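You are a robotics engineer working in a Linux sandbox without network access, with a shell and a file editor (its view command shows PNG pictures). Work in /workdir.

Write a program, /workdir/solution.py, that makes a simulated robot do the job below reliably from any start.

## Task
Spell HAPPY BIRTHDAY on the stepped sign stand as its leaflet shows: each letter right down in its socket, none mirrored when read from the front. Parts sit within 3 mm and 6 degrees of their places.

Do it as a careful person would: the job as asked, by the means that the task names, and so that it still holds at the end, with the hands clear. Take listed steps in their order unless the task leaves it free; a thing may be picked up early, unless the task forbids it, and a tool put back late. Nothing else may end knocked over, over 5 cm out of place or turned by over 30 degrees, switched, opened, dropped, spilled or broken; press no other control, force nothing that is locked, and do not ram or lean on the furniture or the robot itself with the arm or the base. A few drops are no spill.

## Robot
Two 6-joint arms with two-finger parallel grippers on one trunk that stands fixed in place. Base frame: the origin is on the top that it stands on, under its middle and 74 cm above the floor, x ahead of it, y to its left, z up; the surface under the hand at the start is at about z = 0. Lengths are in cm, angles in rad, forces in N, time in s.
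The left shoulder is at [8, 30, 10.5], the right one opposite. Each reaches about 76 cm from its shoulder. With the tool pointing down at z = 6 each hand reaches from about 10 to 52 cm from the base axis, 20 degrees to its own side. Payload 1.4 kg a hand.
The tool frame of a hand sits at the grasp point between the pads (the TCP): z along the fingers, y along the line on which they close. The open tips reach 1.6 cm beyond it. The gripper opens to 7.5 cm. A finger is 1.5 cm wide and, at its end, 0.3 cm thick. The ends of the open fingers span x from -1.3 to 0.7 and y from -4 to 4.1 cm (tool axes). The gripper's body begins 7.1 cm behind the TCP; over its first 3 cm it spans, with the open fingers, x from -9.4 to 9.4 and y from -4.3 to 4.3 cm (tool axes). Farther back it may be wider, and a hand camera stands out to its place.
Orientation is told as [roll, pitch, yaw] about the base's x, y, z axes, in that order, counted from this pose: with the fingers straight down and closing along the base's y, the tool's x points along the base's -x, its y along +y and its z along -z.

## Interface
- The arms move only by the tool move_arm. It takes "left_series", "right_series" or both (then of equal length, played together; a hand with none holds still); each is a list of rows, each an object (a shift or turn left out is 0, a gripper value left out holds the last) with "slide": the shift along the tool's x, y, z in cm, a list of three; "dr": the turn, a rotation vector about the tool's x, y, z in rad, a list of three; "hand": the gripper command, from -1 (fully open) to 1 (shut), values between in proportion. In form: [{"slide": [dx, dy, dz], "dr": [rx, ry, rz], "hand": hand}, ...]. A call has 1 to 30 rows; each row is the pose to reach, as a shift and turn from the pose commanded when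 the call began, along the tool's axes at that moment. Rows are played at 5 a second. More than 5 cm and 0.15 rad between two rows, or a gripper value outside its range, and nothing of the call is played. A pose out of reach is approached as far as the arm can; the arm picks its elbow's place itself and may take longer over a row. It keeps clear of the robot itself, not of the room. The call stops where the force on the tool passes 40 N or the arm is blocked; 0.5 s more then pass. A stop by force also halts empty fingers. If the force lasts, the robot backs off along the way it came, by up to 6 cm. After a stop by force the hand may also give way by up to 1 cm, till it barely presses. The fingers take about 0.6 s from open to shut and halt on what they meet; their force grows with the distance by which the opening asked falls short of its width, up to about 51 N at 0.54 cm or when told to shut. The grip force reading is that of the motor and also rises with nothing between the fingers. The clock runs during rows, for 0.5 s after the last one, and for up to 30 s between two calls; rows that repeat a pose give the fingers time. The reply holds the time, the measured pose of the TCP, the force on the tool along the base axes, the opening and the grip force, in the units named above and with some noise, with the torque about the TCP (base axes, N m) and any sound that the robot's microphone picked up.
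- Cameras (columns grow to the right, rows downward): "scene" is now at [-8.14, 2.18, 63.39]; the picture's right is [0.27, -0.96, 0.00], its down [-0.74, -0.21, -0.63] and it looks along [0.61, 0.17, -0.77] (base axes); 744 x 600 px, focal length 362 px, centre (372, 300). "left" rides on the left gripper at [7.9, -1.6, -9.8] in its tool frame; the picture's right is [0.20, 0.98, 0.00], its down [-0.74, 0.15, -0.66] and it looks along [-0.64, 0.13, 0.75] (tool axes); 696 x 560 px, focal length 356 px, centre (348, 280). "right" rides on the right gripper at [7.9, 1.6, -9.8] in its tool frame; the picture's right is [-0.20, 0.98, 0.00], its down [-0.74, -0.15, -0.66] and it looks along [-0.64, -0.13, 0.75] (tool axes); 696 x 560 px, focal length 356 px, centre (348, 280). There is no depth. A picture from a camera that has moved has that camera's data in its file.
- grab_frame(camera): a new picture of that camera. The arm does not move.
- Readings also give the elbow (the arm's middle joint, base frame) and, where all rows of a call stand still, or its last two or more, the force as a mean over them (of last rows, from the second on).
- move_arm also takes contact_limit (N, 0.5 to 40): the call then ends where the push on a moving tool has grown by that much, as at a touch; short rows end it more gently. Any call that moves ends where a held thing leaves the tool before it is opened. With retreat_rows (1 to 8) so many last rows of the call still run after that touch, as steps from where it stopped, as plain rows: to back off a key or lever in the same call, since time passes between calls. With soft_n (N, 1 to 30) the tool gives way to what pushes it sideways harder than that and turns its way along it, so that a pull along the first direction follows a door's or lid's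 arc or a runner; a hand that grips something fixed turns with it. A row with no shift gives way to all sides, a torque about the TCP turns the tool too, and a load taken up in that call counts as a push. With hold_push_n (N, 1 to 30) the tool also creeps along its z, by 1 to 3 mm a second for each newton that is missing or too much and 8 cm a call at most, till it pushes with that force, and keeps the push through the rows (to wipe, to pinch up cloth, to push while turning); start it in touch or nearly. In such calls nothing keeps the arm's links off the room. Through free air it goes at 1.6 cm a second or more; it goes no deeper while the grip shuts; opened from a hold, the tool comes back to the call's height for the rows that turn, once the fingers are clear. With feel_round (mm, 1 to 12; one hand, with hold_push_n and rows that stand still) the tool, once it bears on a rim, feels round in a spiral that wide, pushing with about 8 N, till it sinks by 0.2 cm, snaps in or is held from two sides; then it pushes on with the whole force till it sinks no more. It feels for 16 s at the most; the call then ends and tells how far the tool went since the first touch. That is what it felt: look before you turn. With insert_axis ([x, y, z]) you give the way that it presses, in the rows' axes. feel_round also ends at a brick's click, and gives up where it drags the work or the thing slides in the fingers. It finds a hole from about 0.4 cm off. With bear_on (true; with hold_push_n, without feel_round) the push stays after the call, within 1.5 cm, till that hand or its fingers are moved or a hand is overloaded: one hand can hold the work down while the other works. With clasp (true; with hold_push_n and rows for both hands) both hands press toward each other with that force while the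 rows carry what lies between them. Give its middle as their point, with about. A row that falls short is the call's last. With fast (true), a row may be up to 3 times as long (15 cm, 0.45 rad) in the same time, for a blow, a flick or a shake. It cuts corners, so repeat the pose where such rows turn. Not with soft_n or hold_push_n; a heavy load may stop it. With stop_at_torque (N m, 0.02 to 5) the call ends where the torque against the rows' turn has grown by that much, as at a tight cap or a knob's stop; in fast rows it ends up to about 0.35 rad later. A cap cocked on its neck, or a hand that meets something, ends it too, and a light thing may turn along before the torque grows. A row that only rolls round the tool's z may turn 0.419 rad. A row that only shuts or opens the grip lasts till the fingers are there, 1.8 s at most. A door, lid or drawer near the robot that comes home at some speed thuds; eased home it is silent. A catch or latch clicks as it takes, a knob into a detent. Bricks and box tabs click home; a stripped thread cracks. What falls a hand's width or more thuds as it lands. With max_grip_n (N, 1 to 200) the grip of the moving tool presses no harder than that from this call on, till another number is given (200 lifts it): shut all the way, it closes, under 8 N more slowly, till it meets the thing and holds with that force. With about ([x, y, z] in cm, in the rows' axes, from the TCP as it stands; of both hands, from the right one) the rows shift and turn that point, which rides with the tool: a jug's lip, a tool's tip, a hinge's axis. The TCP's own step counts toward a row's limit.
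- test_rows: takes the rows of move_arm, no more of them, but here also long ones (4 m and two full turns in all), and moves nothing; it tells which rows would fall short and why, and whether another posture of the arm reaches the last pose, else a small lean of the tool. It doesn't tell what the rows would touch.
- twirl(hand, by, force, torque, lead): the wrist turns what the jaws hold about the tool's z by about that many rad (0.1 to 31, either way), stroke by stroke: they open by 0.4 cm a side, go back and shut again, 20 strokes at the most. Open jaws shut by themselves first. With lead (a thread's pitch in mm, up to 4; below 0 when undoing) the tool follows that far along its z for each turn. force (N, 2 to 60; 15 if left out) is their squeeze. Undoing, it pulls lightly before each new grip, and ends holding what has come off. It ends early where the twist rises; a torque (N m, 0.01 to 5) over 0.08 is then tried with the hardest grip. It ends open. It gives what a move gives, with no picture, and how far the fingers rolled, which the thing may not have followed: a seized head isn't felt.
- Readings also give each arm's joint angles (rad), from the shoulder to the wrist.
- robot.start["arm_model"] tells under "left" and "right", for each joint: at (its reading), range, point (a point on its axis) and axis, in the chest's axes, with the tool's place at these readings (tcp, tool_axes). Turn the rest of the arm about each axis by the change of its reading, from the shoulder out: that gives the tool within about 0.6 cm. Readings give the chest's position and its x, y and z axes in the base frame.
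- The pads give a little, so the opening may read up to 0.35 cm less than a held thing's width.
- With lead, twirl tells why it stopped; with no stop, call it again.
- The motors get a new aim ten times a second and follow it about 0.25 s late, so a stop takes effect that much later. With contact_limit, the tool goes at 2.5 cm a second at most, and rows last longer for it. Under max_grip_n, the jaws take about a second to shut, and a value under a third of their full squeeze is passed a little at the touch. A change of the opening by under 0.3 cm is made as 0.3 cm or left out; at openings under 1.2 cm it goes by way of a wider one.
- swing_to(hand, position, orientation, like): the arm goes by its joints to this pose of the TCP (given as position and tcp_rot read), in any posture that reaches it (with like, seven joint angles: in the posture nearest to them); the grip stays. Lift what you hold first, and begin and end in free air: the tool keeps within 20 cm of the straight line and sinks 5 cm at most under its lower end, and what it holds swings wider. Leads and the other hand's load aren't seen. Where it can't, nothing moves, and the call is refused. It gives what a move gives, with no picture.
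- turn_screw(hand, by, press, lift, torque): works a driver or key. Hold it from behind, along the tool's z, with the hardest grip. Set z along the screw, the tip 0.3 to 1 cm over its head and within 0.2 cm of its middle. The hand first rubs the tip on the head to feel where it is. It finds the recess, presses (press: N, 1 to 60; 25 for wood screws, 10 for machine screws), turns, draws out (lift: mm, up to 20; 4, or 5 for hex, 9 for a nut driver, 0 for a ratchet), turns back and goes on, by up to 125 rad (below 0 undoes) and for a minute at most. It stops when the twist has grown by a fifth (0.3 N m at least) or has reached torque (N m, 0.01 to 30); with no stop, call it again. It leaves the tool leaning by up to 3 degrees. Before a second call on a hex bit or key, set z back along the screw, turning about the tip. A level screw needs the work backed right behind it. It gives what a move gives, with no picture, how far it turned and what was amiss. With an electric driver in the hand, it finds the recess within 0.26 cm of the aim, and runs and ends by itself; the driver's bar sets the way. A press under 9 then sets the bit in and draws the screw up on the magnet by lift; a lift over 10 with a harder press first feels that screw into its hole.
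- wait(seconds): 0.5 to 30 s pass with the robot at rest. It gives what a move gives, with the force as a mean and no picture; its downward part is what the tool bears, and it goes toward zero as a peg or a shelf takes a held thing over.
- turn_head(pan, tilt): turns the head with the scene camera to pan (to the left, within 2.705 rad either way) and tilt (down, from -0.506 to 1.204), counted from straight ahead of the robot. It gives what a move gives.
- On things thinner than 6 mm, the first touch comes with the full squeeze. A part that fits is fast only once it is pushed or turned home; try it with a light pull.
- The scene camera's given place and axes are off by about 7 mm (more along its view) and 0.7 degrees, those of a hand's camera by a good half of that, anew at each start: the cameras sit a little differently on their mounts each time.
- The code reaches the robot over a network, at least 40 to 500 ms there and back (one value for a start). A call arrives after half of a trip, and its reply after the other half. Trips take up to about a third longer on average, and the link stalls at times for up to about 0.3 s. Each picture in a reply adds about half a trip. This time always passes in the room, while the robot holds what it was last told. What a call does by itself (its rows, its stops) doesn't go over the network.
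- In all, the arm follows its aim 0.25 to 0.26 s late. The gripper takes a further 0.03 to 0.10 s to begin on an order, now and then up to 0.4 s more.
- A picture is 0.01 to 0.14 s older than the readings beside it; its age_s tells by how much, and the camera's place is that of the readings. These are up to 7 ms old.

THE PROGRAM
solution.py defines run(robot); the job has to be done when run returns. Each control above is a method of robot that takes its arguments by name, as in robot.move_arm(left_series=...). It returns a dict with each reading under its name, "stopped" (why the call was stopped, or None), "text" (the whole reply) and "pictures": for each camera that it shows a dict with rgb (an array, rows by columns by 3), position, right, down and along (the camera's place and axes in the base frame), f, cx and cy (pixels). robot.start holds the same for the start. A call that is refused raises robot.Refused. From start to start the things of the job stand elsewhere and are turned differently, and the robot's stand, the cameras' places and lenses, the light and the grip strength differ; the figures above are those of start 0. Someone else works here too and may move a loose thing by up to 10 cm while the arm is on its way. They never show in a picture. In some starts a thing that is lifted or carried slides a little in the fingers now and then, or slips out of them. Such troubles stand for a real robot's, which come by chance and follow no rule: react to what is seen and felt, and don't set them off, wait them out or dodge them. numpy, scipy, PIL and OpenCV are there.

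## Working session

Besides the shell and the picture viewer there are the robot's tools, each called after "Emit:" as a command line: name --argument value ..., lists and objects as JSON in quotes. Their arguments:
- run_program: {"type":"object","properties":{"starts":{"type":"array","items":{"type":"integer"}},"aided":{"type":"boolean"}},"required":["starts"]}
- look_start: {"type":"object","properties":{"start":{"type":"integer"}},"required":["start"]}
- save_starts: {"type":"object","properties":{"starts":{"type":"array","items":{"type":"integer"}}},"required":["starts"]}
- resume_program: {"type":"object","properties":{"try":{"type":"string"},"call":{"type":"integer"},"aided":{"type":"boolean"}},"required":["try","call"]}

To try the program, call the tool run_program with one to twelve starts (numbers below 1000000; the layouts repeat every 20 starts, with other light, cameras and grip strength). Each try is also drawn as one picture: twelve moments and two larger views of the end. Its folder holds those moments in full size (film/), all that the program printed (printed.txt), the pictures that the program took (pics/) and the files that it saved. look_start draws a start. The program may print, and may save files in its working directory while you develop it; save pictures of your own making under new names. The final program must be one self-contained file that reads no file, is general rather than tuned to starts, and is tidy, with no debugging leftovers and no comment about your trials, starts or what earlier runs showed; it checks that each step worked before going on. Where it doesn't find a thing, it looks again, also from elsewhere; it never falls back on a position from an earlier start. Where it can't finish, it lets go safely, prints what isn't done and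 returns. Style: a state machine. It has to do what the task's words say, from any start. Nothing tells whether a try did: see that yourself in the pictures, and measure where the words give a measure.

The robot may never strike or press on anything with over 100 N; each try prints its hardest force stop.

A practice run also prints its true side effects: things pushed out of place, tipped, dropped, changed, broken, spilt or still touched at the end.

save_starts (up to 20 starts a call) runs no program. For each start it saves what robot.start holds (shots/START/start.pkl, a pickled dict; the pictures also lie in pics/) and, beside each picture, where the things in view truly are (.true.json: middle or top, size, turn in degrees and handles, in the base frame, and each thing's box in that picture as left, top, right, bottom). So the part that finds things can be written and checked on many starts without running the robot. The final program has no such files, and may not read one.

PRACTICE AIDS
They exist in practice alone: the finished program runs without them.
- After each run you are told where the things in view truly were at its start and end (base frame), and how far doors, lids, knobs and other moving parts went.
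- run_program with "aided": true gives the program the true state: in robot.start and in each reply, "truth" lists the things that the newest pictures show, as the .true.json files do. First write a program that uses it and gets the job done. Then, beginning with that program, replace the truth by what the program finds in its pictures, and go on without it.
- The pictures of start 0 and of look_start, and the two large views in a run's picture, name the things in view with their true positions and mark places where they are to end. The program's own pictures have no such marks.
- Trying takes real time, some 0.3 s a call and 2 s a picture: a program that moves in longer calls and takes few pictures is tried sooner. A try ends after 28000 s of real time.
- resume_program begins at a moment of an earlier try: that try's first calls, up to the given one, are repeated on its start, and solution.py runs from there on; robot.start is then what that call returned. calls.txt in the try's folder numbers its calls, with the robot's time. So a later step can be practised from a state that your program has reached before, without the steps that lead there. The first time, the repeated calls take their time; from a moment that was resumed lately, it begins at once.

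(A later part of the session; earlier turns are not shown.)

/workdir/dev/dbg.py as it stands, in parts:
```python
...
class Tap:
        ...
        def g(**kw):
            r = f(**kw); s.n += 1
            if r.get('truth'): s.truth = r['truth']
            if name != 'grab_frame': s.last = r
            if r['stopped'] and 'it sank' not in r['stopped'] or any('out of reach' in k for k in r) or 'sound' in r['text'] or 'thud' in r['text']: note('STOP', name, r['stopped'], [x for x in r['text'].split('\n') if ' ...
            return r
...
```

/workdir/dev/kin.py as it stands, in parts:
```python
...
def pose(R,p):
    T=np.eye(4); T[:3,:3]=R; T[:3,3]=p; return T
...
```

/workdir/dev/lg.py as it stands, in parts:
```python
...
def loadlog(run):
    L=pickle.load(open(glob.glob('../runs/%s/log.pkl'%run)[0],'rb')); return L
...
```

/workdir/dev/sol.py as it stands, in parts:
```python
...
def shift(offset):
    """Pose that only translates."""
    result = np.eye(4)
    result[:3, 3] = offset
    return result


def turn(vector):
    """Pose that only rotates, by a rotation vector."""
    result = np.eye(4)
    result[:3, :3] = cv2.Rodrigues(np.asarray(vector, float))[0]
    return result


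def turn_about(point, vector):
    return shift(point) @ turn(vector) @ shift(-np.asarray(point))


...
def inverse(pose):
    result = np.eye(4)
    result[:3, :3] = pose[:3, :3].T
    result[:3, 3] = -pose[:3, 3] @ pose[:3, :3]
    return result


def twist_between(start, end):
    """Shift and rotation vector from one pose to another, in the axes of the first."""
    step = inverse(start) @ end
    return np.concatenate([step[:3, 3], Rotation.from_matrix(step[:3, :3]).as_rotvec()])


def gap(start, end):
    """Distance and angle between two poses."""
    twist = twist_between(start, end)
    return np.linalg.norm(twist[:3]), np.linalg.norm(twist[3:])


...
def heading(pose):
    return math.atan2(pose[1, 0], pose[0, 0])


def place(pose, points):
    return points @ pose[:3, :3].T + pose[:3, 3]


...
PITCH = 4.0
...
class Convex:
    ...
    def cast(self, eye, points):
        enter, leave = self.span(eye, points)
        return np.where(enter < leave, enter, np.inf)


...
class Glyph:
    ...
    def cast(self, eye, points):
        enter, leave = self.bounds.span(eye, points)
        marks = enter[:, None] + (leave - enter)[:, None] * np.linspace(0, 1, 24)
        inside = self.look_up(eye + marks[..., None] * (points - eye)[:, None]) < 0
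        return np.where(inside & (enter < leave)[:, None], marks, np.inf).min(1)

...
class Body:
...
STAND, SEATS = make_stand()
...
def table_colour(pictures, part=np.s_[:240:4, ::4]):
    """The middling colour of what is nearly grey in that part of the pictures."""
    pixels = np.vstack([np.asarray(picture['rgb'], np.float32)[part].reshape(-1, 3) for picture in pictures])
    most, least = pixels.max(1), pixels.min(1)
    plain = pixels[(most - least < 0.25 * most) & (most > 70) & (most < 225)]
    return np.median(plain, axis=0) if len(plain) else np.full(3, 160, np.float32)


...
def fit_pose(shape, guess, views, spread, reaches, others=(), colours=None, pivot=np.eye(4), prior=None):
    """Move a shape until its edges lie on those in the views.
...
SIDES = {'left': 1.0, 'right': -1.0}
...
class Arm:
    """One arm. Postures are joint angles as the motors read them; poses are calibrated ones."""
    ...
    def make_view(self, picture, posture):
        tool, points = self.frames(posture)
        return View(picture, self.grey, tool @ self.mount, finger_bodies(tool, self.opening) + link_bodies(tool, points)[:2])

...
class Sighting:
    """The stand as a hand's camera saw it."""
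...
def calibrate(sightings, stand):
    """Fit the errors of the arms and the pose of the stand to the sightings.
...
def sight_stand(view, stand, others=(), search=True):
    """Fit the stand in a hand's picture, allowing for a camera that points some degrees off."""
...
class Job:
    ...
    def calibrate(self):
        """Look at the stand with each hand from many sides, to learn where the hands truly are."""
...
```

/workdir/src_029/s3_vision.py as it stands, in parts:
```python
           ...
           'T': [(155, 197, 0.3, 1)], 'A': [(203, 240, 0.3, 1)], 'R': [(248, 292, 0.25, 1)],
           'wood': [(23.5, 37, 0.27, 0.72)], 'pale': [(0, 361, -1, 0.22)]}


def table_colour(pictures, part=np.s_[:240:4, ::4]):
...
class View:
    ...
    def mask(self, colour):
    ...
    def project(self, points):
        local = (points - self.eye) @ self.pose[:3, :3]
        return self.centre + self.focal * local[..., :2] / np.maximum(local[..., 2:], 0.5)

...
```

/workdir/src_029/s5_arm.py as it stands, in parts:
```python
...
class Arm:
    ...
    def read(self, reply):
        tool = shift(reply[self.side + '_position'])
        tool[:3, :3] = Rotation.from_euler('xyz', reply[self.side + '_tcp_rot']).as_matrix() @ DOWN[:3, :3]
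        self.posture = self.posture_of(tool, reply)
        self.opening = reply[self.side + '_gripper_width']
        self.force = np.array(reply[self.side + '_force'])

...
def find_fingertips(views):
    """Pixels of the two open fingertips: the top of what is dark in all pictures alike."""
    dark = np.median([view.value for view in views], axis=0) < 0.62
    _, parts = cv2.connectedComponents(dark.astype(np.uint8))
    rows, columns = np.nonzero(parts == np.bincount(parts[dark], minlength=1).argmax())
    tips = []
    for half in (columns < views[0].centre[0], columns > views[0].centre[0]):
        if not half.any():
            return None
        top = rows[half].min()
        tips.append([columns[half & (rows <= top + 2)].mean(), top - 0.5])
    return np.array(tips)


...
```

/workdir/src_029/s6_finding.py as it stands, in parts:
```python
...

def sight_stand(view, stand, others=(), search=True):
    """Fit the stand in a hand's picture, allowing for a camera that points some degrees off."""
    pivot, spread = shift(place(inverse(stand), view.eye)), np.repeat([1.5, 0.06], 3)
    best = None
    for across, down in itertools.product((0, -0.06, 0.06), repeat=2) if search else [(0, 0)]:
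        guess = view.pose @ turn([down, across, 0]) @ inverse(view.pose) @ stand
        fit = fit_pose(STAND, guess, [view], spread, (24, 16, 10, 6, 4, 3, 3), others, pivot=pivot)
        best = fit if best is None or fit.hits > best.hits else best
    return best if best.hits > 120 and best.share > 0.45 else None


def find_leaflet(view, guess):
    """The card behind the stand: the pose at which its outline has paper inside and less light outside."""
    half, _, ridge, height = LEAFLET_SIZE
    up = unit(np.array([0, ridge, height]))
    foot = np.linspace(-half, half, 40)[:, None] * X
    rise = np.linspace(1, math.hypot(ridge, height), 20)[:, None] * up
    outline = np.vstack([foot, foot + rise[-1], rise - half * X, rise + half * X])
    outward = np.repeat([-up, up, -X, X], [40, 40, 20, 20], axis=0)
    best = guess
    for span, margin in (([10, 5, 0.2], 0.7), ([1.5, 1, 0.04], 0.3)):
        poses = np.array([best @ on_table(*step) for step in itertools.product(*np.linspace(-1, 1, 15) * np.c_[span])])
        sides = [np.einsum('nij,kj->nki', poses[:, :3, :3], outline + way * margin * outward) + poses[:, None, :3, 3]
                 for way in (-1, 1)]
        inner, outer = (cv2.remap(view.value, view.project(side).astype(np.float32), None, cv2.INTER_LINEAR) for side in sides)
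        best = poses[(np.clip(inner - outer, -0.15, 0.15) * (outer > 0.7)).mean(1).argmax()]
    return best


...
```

```bash
cd /workdir/dev; cat > t60.py <<'EOF'
from t31 import *
def redo(run, verbose=True):
    L=loadlog(run); C=[l for l in L if l['state']=='calibrate'][-16:]
    arms={h:Arm(types.SimpleNamespace(start=ST0),h) for h in SIDES}
    after=[l for l in L if l['n']>C[-1]['n']]
    rough=C[-1]['stand']
    print(run,'rough',rough[:3,3],heading(rough),'after',after[0]['stand'][:3,3],heading(after[0]['stand']))
    for h in SIDES: print(h,[l for l in after if l['side']==h][0]['errors'])
    shots=[]
    for l in C:
        pic=dict(l['pic']); pic['rgb']=cv2.imdecode(pic['rgb'],1); shots.append((arms[l['side']],pic,l['posture']))
    for a in arms.values(): a.grey=table_colour([p for e,p,_ in shots if e is a]); a.opening=7.5
    return arms,shots,rough,after
if __name__=='__main__':
    arms,shots,rough,after=redo(sys.argv[1]); stand=rough
    for search in (True,False):
        S=[]
        for a,p,q in shots:
            v=a.make_view(p,q); f=sight_stand(v,stand,search=search)
            if f: S.append(Sighting(a,q,v,f)); print(a.side,f.hits,f.sought,round(f.share,2),twist_between(stand,f.pose))
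        stand,m=calibrate(S,stand); print(stand[:3,3],heading(stand),m)
        for a in arms.values(): print(a.errors)
EOF
python t60.py 029_start305
```

```text
029_start305 rough [35.959 16.074  0.   ] -1.5283228810802154 after [33.27  13.984  0.   ] -1.537607241175581
left [ 0.004  0.001  0.003  0.047  0.018  0.055  0.126  0.116  0.075  0.002 -0.    -0.004 -0.57  -2.125 -0.183  0.003 -0.014]
right [ 0.002  0.005 -0.006  0.119  0.014 -0.086  0.163  0.162 -0.034 -0.005  0.001 -0.     0.57   2.125 -0.691 -0.008 -0.02 ]
left 541 565 0.96 [ 1.008 -0.678  0.214  0.025 -0.02  -0.068]
left 344 393 0.88 [ 0.884  0.234  0.27   0.066 -0.036 -0.053]
left 516 552 0.93 [ 0.956 -2.283 -0.984 -0.048 -0.018 -0.04 ]
left 491 524 0.94 [ 1.326 -1.827  0.299 -0.009 -0.018 -0.051]
left 486 526 0.92 [ 0.699 -1.131  1.179  0.033  0.009 -0.052]
left 431 474 0.91 [ 1.525 -1.502  0.197 -0.009 -0.018 -0.054]
left 554 555 1.0 [ 0.228  0.359  0.835  0.067 -0.003 -0.058]
left 494 570 0.87 [-1.417 -0.396 -0.217  0.077  0.055 -0.009]
right 439 560 0.78 [ 0.49  -1.293  2.298 -0.003  0.106 -0.066]
right 396 476 0.83 [-0.045 -1.187  1.526  0.011  0.115 -0.083]
right 360 385 0.94 [-0.855 -1.272  3.706  0.015  0.071 -0.035]
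right 386 613 0.63 [-1.662 -0.032  3.613 -0.006  0.096 -0.067]
right 401 419 0.96 [-0.046 -2.016  1.058 -0.003  0.138 -0.09 ]
[33.843 14.794  0.   ] -1.5424894531574103 [ 0.748  0.753  1.127  0.643  1.539  0.531  0.502  1.26   3.552  3.005 11.36   8.459  2.547]
[ 0.009  0.001  0.003  0.047  0.018  0.055  0.126  0.117  0.077  0.002 -0.    -0.004  0.061 -1.191 -0.193  0.003 -0.014]
[ 0.009  0.013  0.041  0.027  0.036 -0.076  0.066  0.255 -0.231 -0.004  0.012  0.003 -0.061  1.191  1.48  -0.021  0.006]
left 540 564 0.96 [ 0.055  0.027 -0.037 -0.003  0.    -0.003]
left 343 392 0.88 [ 0.132 -0.013  0.054  0.    -0.002  0.001]
left 514 549 0.94 [ 0.059 -0.104  0.058 -0.002 -0.001 -0.005]
left 489 518 0.94 [-0.007  0.022  0.015 -0.    -0.002  0.003]
left 486 524 0.93 [-0.123 -0.017 -0.213 -0.006  0.005  0.001]
left 431 473 0.91 [ 0.043  0.039  0.085  0.002 -0.001 -0.002]
left 550 555 0.99 [ 0.01   0.067 -0.002  0.004 -0.003  0.001]
left 496 573 0.87 [-0.21   0.053  0.015 -0.     0.004  0.007]
right 440 560 0.79 [0.451 0.054 0.023 0.002 0.009 0.004]
right 391 456 0.86 [ 0.086  0.441 -0.249  0.015  0.01   0.002]
right 343 479 0.72 [-0.247 -0.244  0.936  0.008  0.032  0.007]
right 225 433 0.52 [ 0.165 -0.625  0.661  0.013  0.021 -0.01 ]
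right 207 419 0.49 [-0.258 -0.378  0.234  0.01  -0.019 -0.012]
right 474 613 0.77 [ 1.22   0.079  0.171  0.004 -0.012  0.004]
right 384 517 0.74 [ 1.627 -1.141  0.877 -0.006  0.015 -0.01 ]
right 402 419 0.96 [ 0.245 -0.167 -0.044 -0.001  0.007 -0.003]
[33.331 14.292  0.   ] -1.5353767644866785 [0.751 0.754 1.152 0.628 1.532 0.534 0.503 1.226 0.519 1.064 1.245 3.144 7.1   1.215 3.055 1.364]
[ 0.002  0.001  0.004  0.047  0.018  0.055  0.126  0.116  0.074  0.002 -0.    -0.004 -0.536 -1.876 -0.184  0.003 -0.014]
[ 0.     0.008  0.01   0.094  0.007 -0.089  0.18   0.172  0.012 -0.006 -0.001  0.001  0.536  1.876 -0.003 -0.017 -0.023]
```

```bash
cd /workdir/dev; ls ../runs/*/log.pkl | wc -l; du -sh ../runs; df -h /workdir | tail -1; cat > t61.py <<'EOF'
from t31 import *
import os
rows=[];D={}
for f in sorted(glob.glob('../runs/*/log.pkl')):
    run=f.split('/')[2]
    if run<'017': continue
    try: L=loadlog(run)
    except Exception as e: print(run,e); continue
    C=[l for l in L if l['state']=='calibrate']
    if not C: continue
    after=[l for l in L if l['n']>C[-1]['n']]
    if not after: continue
    C=[l for l in C if np.allclose(l['stand'],C[-1]['stand'])]
    E={h:([l for l in after if l['side']==h] or [None])[0] for h in SIDES}
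    print(run,len(C),twist_between(C[-1]['stand'],after[0]['stand'])[[0,1,5]],*[E[h]['errors'][[3,4,5,12,13,14]].round(2) if E[h] else None for h in SIDES])
    D[run]=dict(shots=[(l['side'],l['pic'],l['posture']) for l in C],rough=C[-1]['stand'],stand=after[0]['stand'],errors={h:E[h] and E[h]['errors'] for h in SIDES})
    os.makedirs('cal',exist_ok=True); pickle.dump(D.pop(run),open('cal/%s.pkl'%run,'wb'))
EOF
python t61.py
```

```text
81
12G	../runs
/dev/vda        252G   13G   69G  16% /
017_start100 16 [-0.909  1.656 -0.006] [-0.03  0.02  0.02 -0.07 -0.12 -0.01] [-0.02  0.04  0.04  0.07  0.12  0.03]
017_start102 16 [ 0.44  -0.369  0.006] [ 0.04 -0.01  0.02  0.93  0.34 -0.22] [-0.04 -0.03  0.04 -0.93 -0.34  0.11]
017_start103 16 [-0.426  1.249  0.007] [-0.   -0.    0.03  0.87  0.3  -0.13] [-0.07 -0.01  0.04 -0.87 -0.3   0.02]
017_start106 16 [-0.393 -1.543  0.008] [-0.05 -0.02  0.03 -0.9   0.32 -0.02] None
017_start107 16 [ 0.27   0.955 -0.002] [ 0.02 -0.02 -0.03  0.72  0.01 -0.02] [-0.04  0.02 -0.02 -0.72 -0.01  0.06]
017_start108 16 [-0.325  1.249  0.003] [-0.03  0.    0.02  0.19 -0.18  0.02] None
017_start109 16 [-0.809 -0.42   0.005] [-0.01 -0.   -0.04 -0.02  0.08 -0.21] None
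017_start112 16 [-0.451  0.568 -0.008] [-0.05 -0.   -0.02 -0.21 -0.05  0.08] [-0.03  0.02  0.02  0.21  0.05 -0.11]
017_start114 16 [-0.13   0.769  0.   ] [-0.02 -0.03 -0.06 -0.43  0.    0.04] None
018_start120 16 [ 1.552  1.221 -0.007] [-0.03  0.02  0.01  0.04 -0.03  0.05] [-0.03  0.04  0.04 -0.04  0.03  0.05]
018_start122 16 [1.088 0.167 0.006] [ 0.04 -0.01  0.02  0.98  0.45 -0.19] [-0.05 -0.03  0.04 -0.98 -0.45  0.03]
018_start123 16 [-0.218  0.768  0.015] [-0.   -0.    0.02  0.75  0.4  -0.09] [-0.07 -0.01  0.03 -0.75 -0.4  -0.01]
018_start125 16 [ 1.028 -1.668 -0.004] [ 0.05  0.02  0.06 -0.44 -0.33 -0.29] [ 0.12  0.02 -0.09  0.44  0.33 -0.49]
018_start126 16 [-0.909 -1.424  0.012] [-0.05 -0.02  0.03 -0.81  0.24  0.01] [ 0.04 -0.01  0.    0.81 -0.24 -0.18]
018_start128 16 [-0.426  0.26  -0.002] [-0.04  0.    0.02  0.2  -0.11  0.07] None
018_start129 16 [1.068 0.778 0.   ] [-0.02 -0.   -0.04 -0.11 -0.03 -0.12] [-0.    0.    0.05  0.11  0.03 -0.08]
018_start130 16 [-0.206  0.109  0.001] [-0.04 -0.02 -0.01 -0.87 -0.04 -0.08] [ 0.05  0.04 -0.02  0.87  0.04 -0.06]
019_start200 16 [-0.305  1.146  0.007] [-0.03  0.02  0.02  0.01 -0.15 -0.  ] [-0.02  0.03  0.04 -0.01  0.15  0.07]
019_start201 16 [-0.049  1.146  0.004] [ 0.01 -0.04  0.02  0.22  0.06 -0.19] [ 0.01  0.   -0.04 -0.22 -0.06 -0.08]
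019_start202 16 [-0.232 -0.372  0.006] [ 0.04 -0.01  0.02  1.09  0.3  -0.11] [-0.05 -0.02  0.04 -1.09 -0.3  -0.03]
019_start203 16 [-1.366 -0.642  0.007] [-0.01 -0.    0.03  0.79  0.22 -0.11] [-0.07 -0.01  0.04 -0.79 -0.22 -0.02]
019_start204 16 [ 0.065 -2.777  0.005] [ 0.04  0.01  0.01 -0.19  0.16 -0.22] [ 0.05 -0.03 -0.03  0.19 -0.16 -0.14]
019_start205 16 [-0.165 -2.153  0.003] [ 0.05  0.02  0.06 -0.53 -0.26 -0.29] [ 0.12  0.02 -0.09  0.53  0.26 -0.69]
019_start206 16 [0.959 1.092 0.006] [-0.05 -0.02  0.03 -0.89  0.37 -0.02] [ 0.04 -0.02  0.    0.89 -0.37 -0.14]
019_start207 16 [-0.736  1.207 -0.008] [ 0.02 -0.03 -0.03  0.83  0.03 -0.07] [-0.04  0.02 -0.02 -0.83 -0.03  0.04]
019_start208 16 [-0.007 -1.535 -0.002] [-0.03 -0.    0.02  0.09 -0.18 -0.01] [-0.03  0.04  0.01 -0.09  0.18  0.06]
019_start209 16 [-0.315 -0.198  0.007] [-0.01 -0.   -0.04  0.05  0.09 -0.22] [-0.    0.01  0.05 -0.05 -0.09 -0.05]
019_start210 16 [0.618 1.163 0.001] [-0.04 -0.02 -0.01 -0.81 -0.   -0.13] [ 0.05  0.04 -0.02  0.81  0.   -0.09]
019_start212 16 [-0.09   0.804  0.009] [-0.05 -0.   -0.02 -0.16  0.09  0.05] [-0.02  0.02  0.02  0.16 -0.09 -0.05]
021_start201 16 [-0.009  1.161  0.002] [ 0.01 -0.04  0.02  0.2   0.15 -0.23] [ 0.01 -0.   -0.03 -0.2  -0.15 -0.06]
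021_start204 16 [ 0.151 -2.803  0.002] [ 0.04  0.01  0.01 -0.18  0.18 -0.25] [ 0.04 -0.03 -0.03  0.18 -0.18 -0.17]
021_start211 16 [ 0.328  1.021 -0.003] [ 0.02  0.01  0.04 -0.    0.13 -0.15] [ 0.01  0.01  0.08  0.   -0.13 -0.15]
021_start213 16 [ 1.826 -0.378 -0.001] [-0.   -0.04  0.03  0.12  0.2  -0.09] [ 0.    0.02 -0.02 -0.12 -0.2  -0.16]
022_start0 16 [-0.262 -0.092  0.011] [-0.03  0.02  0.02 -0.01 -0.08  0.04] [-0.02  0.03  0.04  0.01  0.08 -0.01]
022_start1 16 [-0.177 -1.95  -0.002] [ 0.   -0.04  0.02  0.1   0.21 -0.07] [ 0.01 -0.   -0.03 -0.1  -0.21 -0.11]
022_start2 16 [-0.171 -0.51   0.003] [ 0.04 -0.02  0.02  1.06  0.38 -0.23] [-0.05 -0.03  0.04 -1.06 -0.38  0.07]
022_start3 16 [-0.795  2.211 -0.001] [-0.01 -0.01  0.03  0.82  0.28 -0.12] [-0.07 -0.01  0.04 -0.82 -0.28  0.03]
023_start10 16 [ 0.336 -0.222 -0.016] [-0.04 -0.02 -0.01 -0.83  0.06 -0.14] [ 0.05  0.04 -0.02  0.83 -0.06 -0.08]
023_start11 16 [-0.652 -0.8    0.004] [ 0.02  0.01  0.04  0.07  0.13 -0.18] [ 0.01  0.01  0.08 -0.07 -0.13 -0.11]
023_start12 16 [-0.082  0.976  0.005] [-0.05  0.   -0.02 -0.21 -0.09  0.01] [-0.02  0.01  0.01  0.21  0.09 -0.05]
023_start4 16 [ 0.596 -2.203 -0.002] [ 0.04  0.01  0.   -0.15  0.17 -0.28] [ 0.05 -0.03 -0.03  0.15 -0.17 -0.15]
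028_start10 16 [ 0.356 -0.25  -0.015] [-0.04 -0.02 -0.01 -0.81  0.04 -0.17] [ 0.05  0.04 -0.02  0.81 -0.04 -0.09]
028_start11 16 [-0.656 -0.816  0.005] [ 0.02  0.01  0.04  0.06  0.13 -0.16] [ 0.01  0.01  0.08 -0.06 -0.13 -0.07]
028_start14 16 [-1.225 -0.215  0.019] [-0.02 -0.03 -0.06 -0.34  0.12  0.08] [ 0.02 -0.02 -0.01  0.34 -0.12 -0.12]
028_start4 16 [ 0.6   -2.187 -0.002] [ 0.04  0.01  0.   -0.18  0.15 -0.27] [ 0.05 -0.03 -0.03  0.18 -0.15 -0.16]
029_start300 16 [0.145 0.084 0.01 ] [-0.04  0.02  0.02 -0.08 -0.05  0.1 ] [-0.03  0.03  0.03  0.08  0.05  0.01]
029_start301 16 [ 1.165 -1.357 -0.011] [ 0.01 -0.04  0.03  0.18  0.29 -0.2 ] [ 0.01 -0.   -0.03 -0.18 -0.29 -0.02]
029_start302 16 [-0.97   0.358 -0.007] [ 0.04 -0.02  0.02  0.98  0.36 -0.23] [-0.05 -0.03  0.04 -0.98 -0.36  0.01]
029_start303 16 [ 0.962  2.144 -0.002] [-0.01 -0.01  0.03  0.76  0.37 -0.1 ] [-0.07 -0.01  0.03 -0.76 -0.37  0.  ]
029_start304 16 [ 0.247 -1.415  0.005] [ 0.04  0.01  0.   -0.12  0.27 -0.22] [ 0.04 -0.03 -0.03  0.12 -0.27 -0.07]
029_start305 16 [ 1.975 -2.775 -0.009] [ 0.05  0.02  0.06 -0.57 -2.13 -0.18] [ 0.12  0.01 -0.09  0.57  2.13 -0.69]
029_start306 16 [ 0.761 -0.131 -0.013] [-0.05 -0.02  0.03 -0.82  0.25  0.02] [ 0.04 -0.02 -0.    0.82 -0.25 -0.13]
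029_start307 16 [ 1.71   0.85  -0.019] [ 0.02 -0.03 -0.03  0.77 -0.06  0.01] [-0.04  0.01 -0.03 -0.77  0.06  0.01]
029_start308 16 [-0.92   1.556  0.008] [-0.03  0.    0.01  0.14 -0.05 -0.01] [-0.03  0.04  0.01 -0.14  0.05 -0.01]
029_start309 16 [-0.177  0.667  0.006] [-0.01 -0.   -0.03  0.1   0.12 -0.2 ] [-0.    0.    0.06 -0.1  -0.12 -0.06]
```

```bash
cd /workdir/dev; cat > t62.py <<'EOF'
from t31 import *
import time
def load(f,delta):
    D=pickle.load(open(f,'rb')); arms={h:Arm(types.SimpleNamespace(start=ST0),h) for h in SIDES}; shots=[]
    for h,p,q in D['shots']:
        pic=dict(p); pic['rgb']=cv2.imdecode(pic['rgb'],1); shots.append((arms[h],pic,q-delta[h]))
    for a in arms.values(): a.grey=table_colour([p for e,p,_ in shots if e is a]); a.opening=7.5
    return D,arms,shots
def sight2(view, stand, search):
    pivot, spread = shift(place(inverse(stand), view.eye)), np.repeat([1.5, 0.06], 3)
    def fit_from(guess, reaches): return fit_pose(STAND, guess, [view], spread, reaches, pivot=pivot)
    steps=np.linspace(-0.16,0.16,5) if search else [0]
    fits=[fit_from(view.pose @ turn([down, across, 0]) @ inverse(view.pose) @ stand,(24, 16, 10, 6, 4, 3, 3)) for across, down in itertools.product(steps, repeat=2)]
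    rough=max(fits,key=lambda f:f.hits)
    fits+=[fit_from(rough.pose@shift(a*X),(16, 10, 6, 4, 3, 3)) for a in (-PITCH,0,PITCH)]
    return sorted(fits,key=lambda f:-f.hits)
if __name__=='__main__':
    D,arms,shots=load('cal/029_start305.pkl',{h:np.zeros(6) for h in SIDES})
    t=time.time()
    for a,p,q in shots:
        v=a.make_view(p,q); F=sight2(v,D['rough'],True); f=F[0]
        print(a.side,f.hits,f.sought,round(f.share,2),twist_between(D['rough'],f.pose),[(g.hits,round(gap(g.pose,f.pose)[0],1)) for g in F[1:12]])
    print(time.time()-t)
EOF
python t62.py
```

```text
left 541 565 0.96 [ 1.008 -0.678  0.214  0.025 -0.02  -0.068] [(541, np.float64(0.0)), (540, np.float64(0.0)), (444, np.float64(4.0)), (426, np.float64(4.0)), (426, np.float64(4.0)), (134, np.float64(4.4)), (89, np.float64(5.9)), (84, np.float64(4.8)), (78, np.float64(4.6)), (78, np.float64(6.1)), (67, np.float64(5.2))]
left 344 393 0.88 [ 0.884  0.234  0.27   0.066 -0.036 -0.053] [(343, np.float64(0.0)), (329, np.float64(4.0)), (329, np.float64(4.0)), (259, np.float64(4.0)), (259, np.float64(4.0)), (213, np.float64(2.1)), (104, np.float64(2.3)), (87, np.float64(2.3)), (81, np.float64(2.8)), (78, np.float64(3.9)), (69, np.float64(5.1))]
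left 516 552 0.93 [ 0.956 -2.284 -0.984 -0.048 -0.018 -0.04 ] [(516, np.float64(0.0)), (432, np.float64(4.0)), (432, np.float64(4.0)), (425, np.float64(4.0)), (424, np.float64(4.0)), (274, np.float64(2.4)), (192, np.float64(4.4)), (161, np.float64(4.6)), (120, np.float64(5.6)), (114, np.float64(8.6)), (104, np.float64(8.6))]
left 491 524 0.94 [ 1.326 -1.827  0.299 -0.01  -0.018 -0.051] [(491, np.float64(0.0)), (491, np.float64(0.0)), (427, np.float64(4.0)), (397, np.float64(4.0)), (166, np.float64(3.5)), (159, np.float64(3.7)), (144, np.float64(4.7)), (133, np.float64(2.2)), (121, np.float64(4.7)), (102, np.float64(5.0)), (98, np.float64(2.6))]
left 487 526 0.93 [ 0.699 -1.13   1.179  0.034  0.009 -0.052] [(486, np.float64(0.0)), (417, np.float64(4.0)), (414, np.float64(4.0)), (381, np.float64(4.0)), (379, np.float64(4.0)), (272, np.float64(1.1)), (228, np.float64(3.2)), (83, np.float64(6.1)), (68, np.float64(4.4)), (68, np.float64(2.8)), (65, np.float64(5.1))]
left 432 474 0.91 [ 1.525 -1.5    0.196 -0.009 -0.018 -0.054] [(379, np.float64(4.0)), (373, np.float64(4.0)), (313, np.float64(8.0)), (243, np.float64(1.0)), (239, np.float64(0.9)), (226, np.float64(2.2)), (139, np.float64(6.1)), (135, np.float64(5.0)), (117, np.float64(6.4)), (112, np.float64(4.0)), (111, np.float64(7.3))]
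left 554 555 1.0 [ 0.228  0.359  0.835  0.067 -0.003 -0.058] [(553, np.float64(0.0)), (472, np.float64(4.0)), (472, np.float64(4.0)), (472, np.float64(4.0)), (472, np.float64(4.0)), (446, np.float64(4.0)), (446, np.float64(4.0)), (174, np.float64(8.2)), (151, np.float64(8.2)), (126, np.float64(4.4)), (119, np.float64(5.6))]
left 495 570 0.87 [-1.418 -0.397 -0.217  0.077  0.055 -0.009] [(494, np.float64(0.0)), (494, np.float64(0.0)), (408, np.float64(4.0)), (397, np.float64(4.0)), (246, np.float64(4.2)), (228, np.float64(4.2)), (219, np.float64(3.4)), (151, np.float64(2.6)), (112, np.float64(6.8)), (105, np.float64(9.3)), (97, np.float64(6.6))]
right 541 580 0.93 [-3.486 -1.024  2.729 -0.001  0.108 -0.065] [(540, np.float64(0.0)), (440, np.float64(4.0)), (439, np.float64(4.0)), (438, np.float64(4.0)), (298, np.float64(1.4)), (143, np.float64(7.6)), (105, np.float64(8.9)), (96, np.float64(7.1)), (95, np.float64(5.1)), (86, np.float64(6.1)), (83, np.float64(3.7))]
right 452 464 0.97 [-4.014 -0.861  2.007  0.012  0.117 -0.082] [(452, np.float64(0.0)), (452, np.float64(0.0)), (395, np.float64(4.0)), (395, np.float64(4.0)), (369, np.float64(4.0)), (367, np.float64(4.0)), (116, np.float64(8.4)), (114, np.float64(8.0)), (90, np.float64(9.5)), (61, np.float64(8.8)), (59, np.float64(5.8))]
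right 99 590 0.17 [ 8.117 -1.104 -0.367  0.005  0.023 -0.24 ] [(88, np.float64(8.0)), (86, np.float64(4.0)), (68, np.float64(4.2)), (66, np.float64(4.7)), (59, np.float64(12.3)), (58, np.float64(9.1)), (47, np.float64(1.1)), (45, np.float64(10.1)), (44, np.float64(6.4)), (42, np.float64(14.1)), (40, np.float64(3.7))]
right 80 542 0.15 [-1.949 -2.457 -3.346 -0.176 -0.02  -0.181] [(78, np.float64(4.4)), (77, np.float64(4.0)), (70, np.float64(3.2)), (67, np.float64(8.4)), (46, np.float64(6.6)), (45, np.float64(5.5)), (44, np.float64(7.9)), (43, np.float64(5.3)), (42, np.float64(6.2)), (40, np.float64(8.2)), (40, np.float64(5.9))]
right 360 385 0.94 [-0.847 -1.267  3.704  0.016  0.07  -0.035] [(359, np.float64(0.0)), (332, np.float64(4.0)), (331, np.float64(4.0)), (255, np.float64(4.0)), (136, np.float64(3.9)), (129, np.float64(9.3)), (122, np.float64(7.5)), (99, np.float64(2.3)), (99, np.float64(5.7)), (93, np.float64(5.0)), (87, np.float64(7.2))]
right 590 613 0.96 [-2.919  0.147  4.063  0.016  0.107 -0.07 ] [(590, np.float64(0.0)), (474, np.float64(4.0)), (464, np.float64(4.0)), (464, np.float64(4.0)), (278, np.float64(0.8)), (172, np.float64(4.9)), (95, np.float64(4.0)), (95, np.float64(11.4)), (91, np.float64(4.5)), (86, np.float64(8.1)), (72, np.float64(4.1))]
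right 253 518 0.49 [-1.218 -2.445  3.855 -0.028  0.182 -0.059] [(242, np.float64(3.6)), (238, np.float64(4.0)), (192, np.float64(7.8)), (110, np.float64(5.6)), (99, np.float64(4.1)), (82, np.float64(5.7)), (72, np.float64(7.5)), (67, np.float64(4.5)), (63, np.float64(9.5)), (63, np.float64(2.6)), (58, np.float64(7.6))]
right 497 506 0.98 [-3.991 -1.651  1.621 -0.002  0.139 -0.091] [(497, np.float64(0.0)), (466, np.float64(4.0)), (402, np.float64(4.0)), (194, np.float64(3.2)), (95, np.float64(2.2)), (93, np.float64(3.7)), (89, np.float64(1.2)), (84, np.float64(4.0)), (72, np.float64(7.3)), (71, np.float64(4.4)), (65, np.float64(8.1))]
8.801844120025635
```

```bash
cd /workdir && python - <<'EOF'
p='src/s6_finding.py'; s=open(p).read()
a=s.index('def sight_stand'); b=s.index('def find_leaflet')
new='''def cover_wood(view, stand):
    """The pose of the stand, turned round the camera until its outline covers the wood in the picture."""
    rays = 30 * view.rays(np.mgrid[-150:view.size[0] + 150:12, -150:view.size[1] + 150:12].reshape(2, -1).T)
    rays = rays[np.isfinite(Body(STAND, stand).cast(view.eye, view.eye + rays))]
    if not len(rays):
        return stand
    ticks = np.linspace(-0.24, 0.24, 25)
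    turns = np.array(list(itertools.product(ticks, ticks, ticks[::3]))) @ view.pose[:3, :3].T
    pixels = view.project(view.eye + rays @ Rotation.from_rotvec(-turns).as_matrix()).astype(np.float32)
    evidence = np.where(view.mask('wood'), 1, -1 * (view.value > DARK)).astype(np.float32)
    return turn_about(view.eye, turns[cv2.remap(evidence, pixels, None, cv2.INTER_NEAREST).sum(1).argmax()]) @ stand


def sight_stand(view, stand):
    """Fit the stand in a hand's picture, or None. The camera may point well off, and the sockets look alike."""
    def best_fit(guesses):
        return max((fit_pose(STAND, guess, [view], np.repeat([1.5, 0.06], 3), (24, 16, 10, 6, 4, 3, 3),
                             pivot=shift(place(inverse(guess), view.eye))) for guess in guesses), key=lambda fit: fit.hits)

    covering = cover_wood(view, stand)
    best = best_fit([stand, *(covering @ shift(step) for step in (0 * X, -PITCH / 3 * X, PITCH / 3 * X, -0.8 * Y, 0.8 * Y))])
    best = best_fit([best.pose @ shift(aside * X) for aside in (-PITCH, 0, PITCH)])
    return best if best.hits > 120 and best.share > 0.6 else None


'''
s=s[:a]+new+s[b:]
open(p,'w').write(s)
p='src/s3_vision.py'; s=open(p).read()
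s=s.replace("""'pale': [(0, 361, -1, 0.22)]}
""","""'pale': [(0, 361, -1, 0.22)]}
DARK = 0.62     # brightness below which the fingers lie
""")
open(p,'w').write(s)
p='src/s5_arm.py'; s=open(p).read()
s=s.replace("axis=0) < 0.62","axis=0) < DARK")
open(p,'w').write(s)
EOF
cd dev; python build.py; cat > t63.py <<'EOF'
from t62 import *
rng=np.random.default_rng(int(sys.argv[2])); size=float(sys.argv[1])
for f in sorted(glob.glob('cal/*.pkl'))[int(sys.argv[2])%2::2]:
    D=pickle.load(open(f,'rb'))
    delta={h:np.concatenate([rng.normal(0,size/8,3),rng.normal(0,size,3)]) for h in SIDES}
    D,arms,shots=load(f,delta); stand=D['rough']; t=time.time(); out=[]
    for k in range(2):
        S=[]
        for a,p,q in shots:
            v=a.make_view(p,q); ft=sight_stand(v,stand)
            if ft: S.append(Sighting(a,q,v,ft))
        stand,m=calibrate(S,stand); out.append((len(S),round(float(m.max()),1)))
        if m.max()>3>np.median(m): stand,m=calibrate([e for e,x in zip(S,m) if x<=3],stand)
    err=[(arms[h].errors-D['errors'][h]-np.append(delta[h],np.zeros(11))) for h in SIDES if D['errors'][h] is not None]
    print(f[4:-4],out,'minshare %.2f'%min(e.fit.share for e in S),'tot',[round(float(np.linalg.norm(arms[h].errors[3:6])),2) for h in SIDES],'dq %.3f dbase %.2f dstand %.2f'%(max(abs(e[:6]).max() for e in err),max(abs(e[12:15]).max() for e in err),gap(stand,D['stand'])[0]),'%.0fs'%(time.time()-t),flush=True)
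EOF
(OMP_NUM_THREADS=1 python t63.py 0 1 > /tmp/a.txt &  OMP_NUM_THREADS=1 python t63.py 0.07 1 > /tmp/b.txt; wait); cat /tmp/a.txt /tmp/b.txt
```

```text
017_start102 [(16, 1.0), (16, 1.0)] minshare 0.81 tot [0.05, 0.07] dq 0.000 dbase 0.00 dstand 0.00 13s
017_start106 [(15, 0.9), (16, 1.0)] minshare 0.79 tot [0.06, 0.04] dq 0.000 dbase 0.00 dstand 0.00 12s
017_start108 [(16, 7.7), (16, 7.8)] minshare 0.89 tot [0.04, 0.05] dq 0.000 dbase 0.00 dstand 0.00 14s
017_start112 [(15, 1.0), (16, 1.0)] minshare 0.79 tot [0.06, 0.03] dq 0.000 dbase 0.00 dstand 0.00 15s
018_start120 [(14, 0.8), (15, 0.8)] minshare 0.81 tot [0.04, 0.06] dq 0.000 dbase 0.02 dstand 0.01 14s
018_start123 [(16, 0.7), (16, 0.7)] minshare 0.88 tot [0.02, 0.08] dq 0.000 dbase 0.00 dstand 0.00 14s
018_start126 [(14, 1.3), (16, 1.1)] minshare 0.84 tot [0.06, 0.04] dq 0.000 dbase 0.00 dstand 0.00 13s
018_start129 [(15, 0.9), (16, 1.2)] minshare 0.84 tot [0.04, 0.05] dq 0.000 dbase 0.00 dstand 0.00 13s
019_start200 [(15, 1.0), (16, 1.0)] minshare 0.87 tot [0.04, 0.05] dq 0.000 dbase 0.00 dstand 0.00 13s
019_start202 [(16, 1.2), (16, 1.2)] minshare 0.83 tot [0.04, 0.06] dq 0.000 dbase 0.00 dstand 0.00 13s
019_start204 [(15, 24.5), (16, 1.4)] minshare 0.88 tot [0.04, 0.06] dq 0.000 dbase 0.00 dstand 0.00 16s
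019_start206 [(16, 1.5), (16, 1.5)] minshare 0.88 tot [0.06, 0.04] dq 0.000 dbase 0.00 dstand 0.00 13s
019_start208 [(15, 1.7), (16, 1.7)] minshare 0.90 tot [0.04, 0.05] dq 0.000 dbase 0.00 dstand 0.00 13s
019_start210 [(16, 1.0), (16, 1.0)] minshare 0.86 tot [0.05, 0.07] dq 0.000 dbase 0.00 dstand 0.00 13s
021_start201 [(15, 1.4), (16, 1.4)] minshare 0.85 tot [0.05, 0.03] dq 0.000 dbase 0.00 dstand 0.00 13s
021_start211 [(16, 0.8), (16, 0.8)] minshare 0.82 tot [0.05, 0.08] dq 0.000 dbase 0.00 dstand 0.00 13s
022_start0 [(16, 1.0), (16, 1.0)] minshare 0.89 tot [0.04, 0.05] dq 0.000 dbase 0.00 dstand 0.00 13s
022_start2 [(16, 1.1), (16, 1.1)] minshare 0.83 tot [0.05, 0.07] dq 0.000 dbase 0.00 dstand 0.00 13s
023_start10 [(14, 1.1), (16, 1.1)] minshare 0.88 tot [0.04, 0.07] dq 0.000 dbase 0.00 dstand 0.00 13s
023_start12 [(14, 0.8), (16, 0.8)] minshare 0.89 tot [0.05, 0.03] dq 0.000 dbase 0.00 dstand 0.00 13s
028_start10 [(15, 1.3), (16, 1.3)] minshare 0.87 tot [0.04, 0.07] dq 0.000 dbase 0.00 dstand 0.00 14s
028_start14 [(15, 1.2), (16, 1.4)] minshare 0.85 tot [0.07, 0.03] dq 0.000 dbase 0.00 dstand 0.00 12s
029_start300 [(16, 1.9), (16, 1.9)] minshare 0.87 tot [0.05, 0.05] dq 0.000 dbase 0.00 dstand 0.00 12s
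029_start302 [(16, 1.0), (16, 1.0)] minshare 0.87 tot [0.05, 0.07] dq 0.000 dbase 0.00 dstand 0.00 12s
029_start304 [(14, 0.9), (16, 1.2)] minshare 0.86 tot [0.04, 0.06] dq 0.000 dbase 0.00 dstand 0.00 13s
029_start306 [(16, 1.5), (16, 1.5)] minshare 0.78 tot [0.06, 0.04] dq 0.000 dbase 0.00 dstand 0.00 12s
029_start308 [(14, 1.9), (14, 1.9)] minshare 0.76 tot [0.04, 0.05] dq 0.001 dbase 0.03 dstand 0.03 11s
017_start102 [(15, 1.0), (16, 1.0)] minshare 0.81 tot [0.09, 0.09] dq 0.004 dbase 0.11 dstand 0.16 13s
017_start106 [(15, 1.0), (16, 1.0)] minshare 0.79 tot [0.02, 0.1] dq 0.001 dbase 0.03 dstand 0.03 12s
017_start108 [(13, 7.5), (16, 7.8)] minshare 0.89 tot [0.07, 0.15] dq 0.021 dbase 0.57 dstand 0.87 14s
017_start112 [(15, 1.0), (16, 1.0)] minshare 0.79 tot [0.12, 0.03] dq 0.003 dbase 0.05 dstand 0.08 15s
018_start120 [(13, 0.8), (15, 0.8)] minshare 0.81 tot [0.12, 0.06] dq 0.005 dbase 0.05 dstand 0.06 14s
018_start123 [(16, 0.8), (16, 0.8)] minshare 0.88 tot [0.08, 0.09] dq 0.005 dbase 0.04 dstand 0.04 14s
018_start126 [(16, 1.1), (16, 1.1)] minshare 0.84 tot [0.09, 0.16] dq 0.004 dbase 0.10 dstand 0.13 14s
018_start129 [(16, 17.7), (16, 1.2)] minshare 0.84 tot [0.04, 0.13] dq 0.002 dbase 0.02 dstand 0.02 13s
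019_start200 [(15, 1.0), (16, 1.0)] minshare 0.87 tot [0.08, 0.08] dq 0.003 dbase 0.05 dstand 0.01 13s
019_start202 [(16, 1.2), (16, 1.2)] minshare 0.83 tot [0.09, 0.13] dq 0.008 dbase 0.19 dstand 0.27 14s
019_start204 [(15, 1.3), (16, 1.3)] minshare 0.88 tot [0.21, 0.06] dq 0.012 dbase 0.35 dstand 0.36 14s
019_start206 [(15, 18.9), (16, 1.5)] minshare 0.88 tot [0.12, 0.14] dq 0.002 dbase 0.05 dstand 0.08 14s
019_start208 [(15, 1.6), (16, 1.6)] minshare 0.90 tot [0.07, 0.16] dq 0.002 dbase 0.04 dstand 0.07 12s
019_start210 [(15, 19.4), (16, 1.0)] minshare 0.86 tot [0.07, 0.2] dq 0.004 dbase 0.08 dstand 0.08 14s
021_start201 [(14, 1.4), (16, 1.4)] minshare 0.85 tot [0.06, 0.1] dq 0.005 dbase 0.14 dstand 0.17 14s
021_start211 [(16, 0.9), (16, 0.9)] minshare 0.82 tot [0.23, 0.17] dq 0.006 dbase 0.15 dstand 0.16 13s
022_start0 [(15, 0.9), (16, 0.9)] minshare 0.89 tot [0.18, 0.14] dq 0.003 dbase 0.03 dstand 0.05 13s
022_start2 [(16, 1.1), (16, 1.1)] minshare 0.83 tot [0.19, 0.1] dq 0.005 dbase 0.15 dstand 0.19 13s
023_start10 [(15, 1.1), (16, 1.1)] minshare 0.88 tot [0.07, 0.05] dq 0.001 dbase 0.01 dstand 0.02 13s
023_start12 [(16, 0.8), (16, 0.8)] minshare 0.89 tot [0.16, 0.08] dq 0.007 dbase 0.17 dstand 0.28 13s
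028_start10 [(15, 1.4), (16, 1.4)] minshare 0.87 tot [0.19, 0.08] dq 0.007 dbase 0.21 dstand 0.23 14s
028_start14 [(15, 1.3), (16, 1.4)] minshare 0.85 tot [0.12, 0.17] dq 0.002 dbase 0.05 dstand 0.03 13s
029_start300 [(16, 1.9), (16, 1.9)] minshare 0.87 tot [0.1, 0.19] dq 0.003 dbase 0.10 dstand 0.10 13s
029_start302 [(15, 0.9), (16, 0.9)] minshare 0.87 tot [0.09, 0.02] dq 0.005 dbase 0.13 dstand 0.19 13s
029_start304 [(15, 46.0), (16, 1.2)] minshare 0.86 tot [0.12, 0.14] dq 0.007 dbase 0.18 dstand 0.19 13s
029_start306 [(15, 1.5), (16, 1.5)] minshare 0.78 tot [0.1, 0.15] dq 0.008 dbase 0.25 dstand 0.33 11s
029_start308 [(14, 1.9), (14, 1.9)] minshare 0.77 tot [0.11, 0.08] dq 0.005 dbase 0.16 dstand 0.16 11s
```

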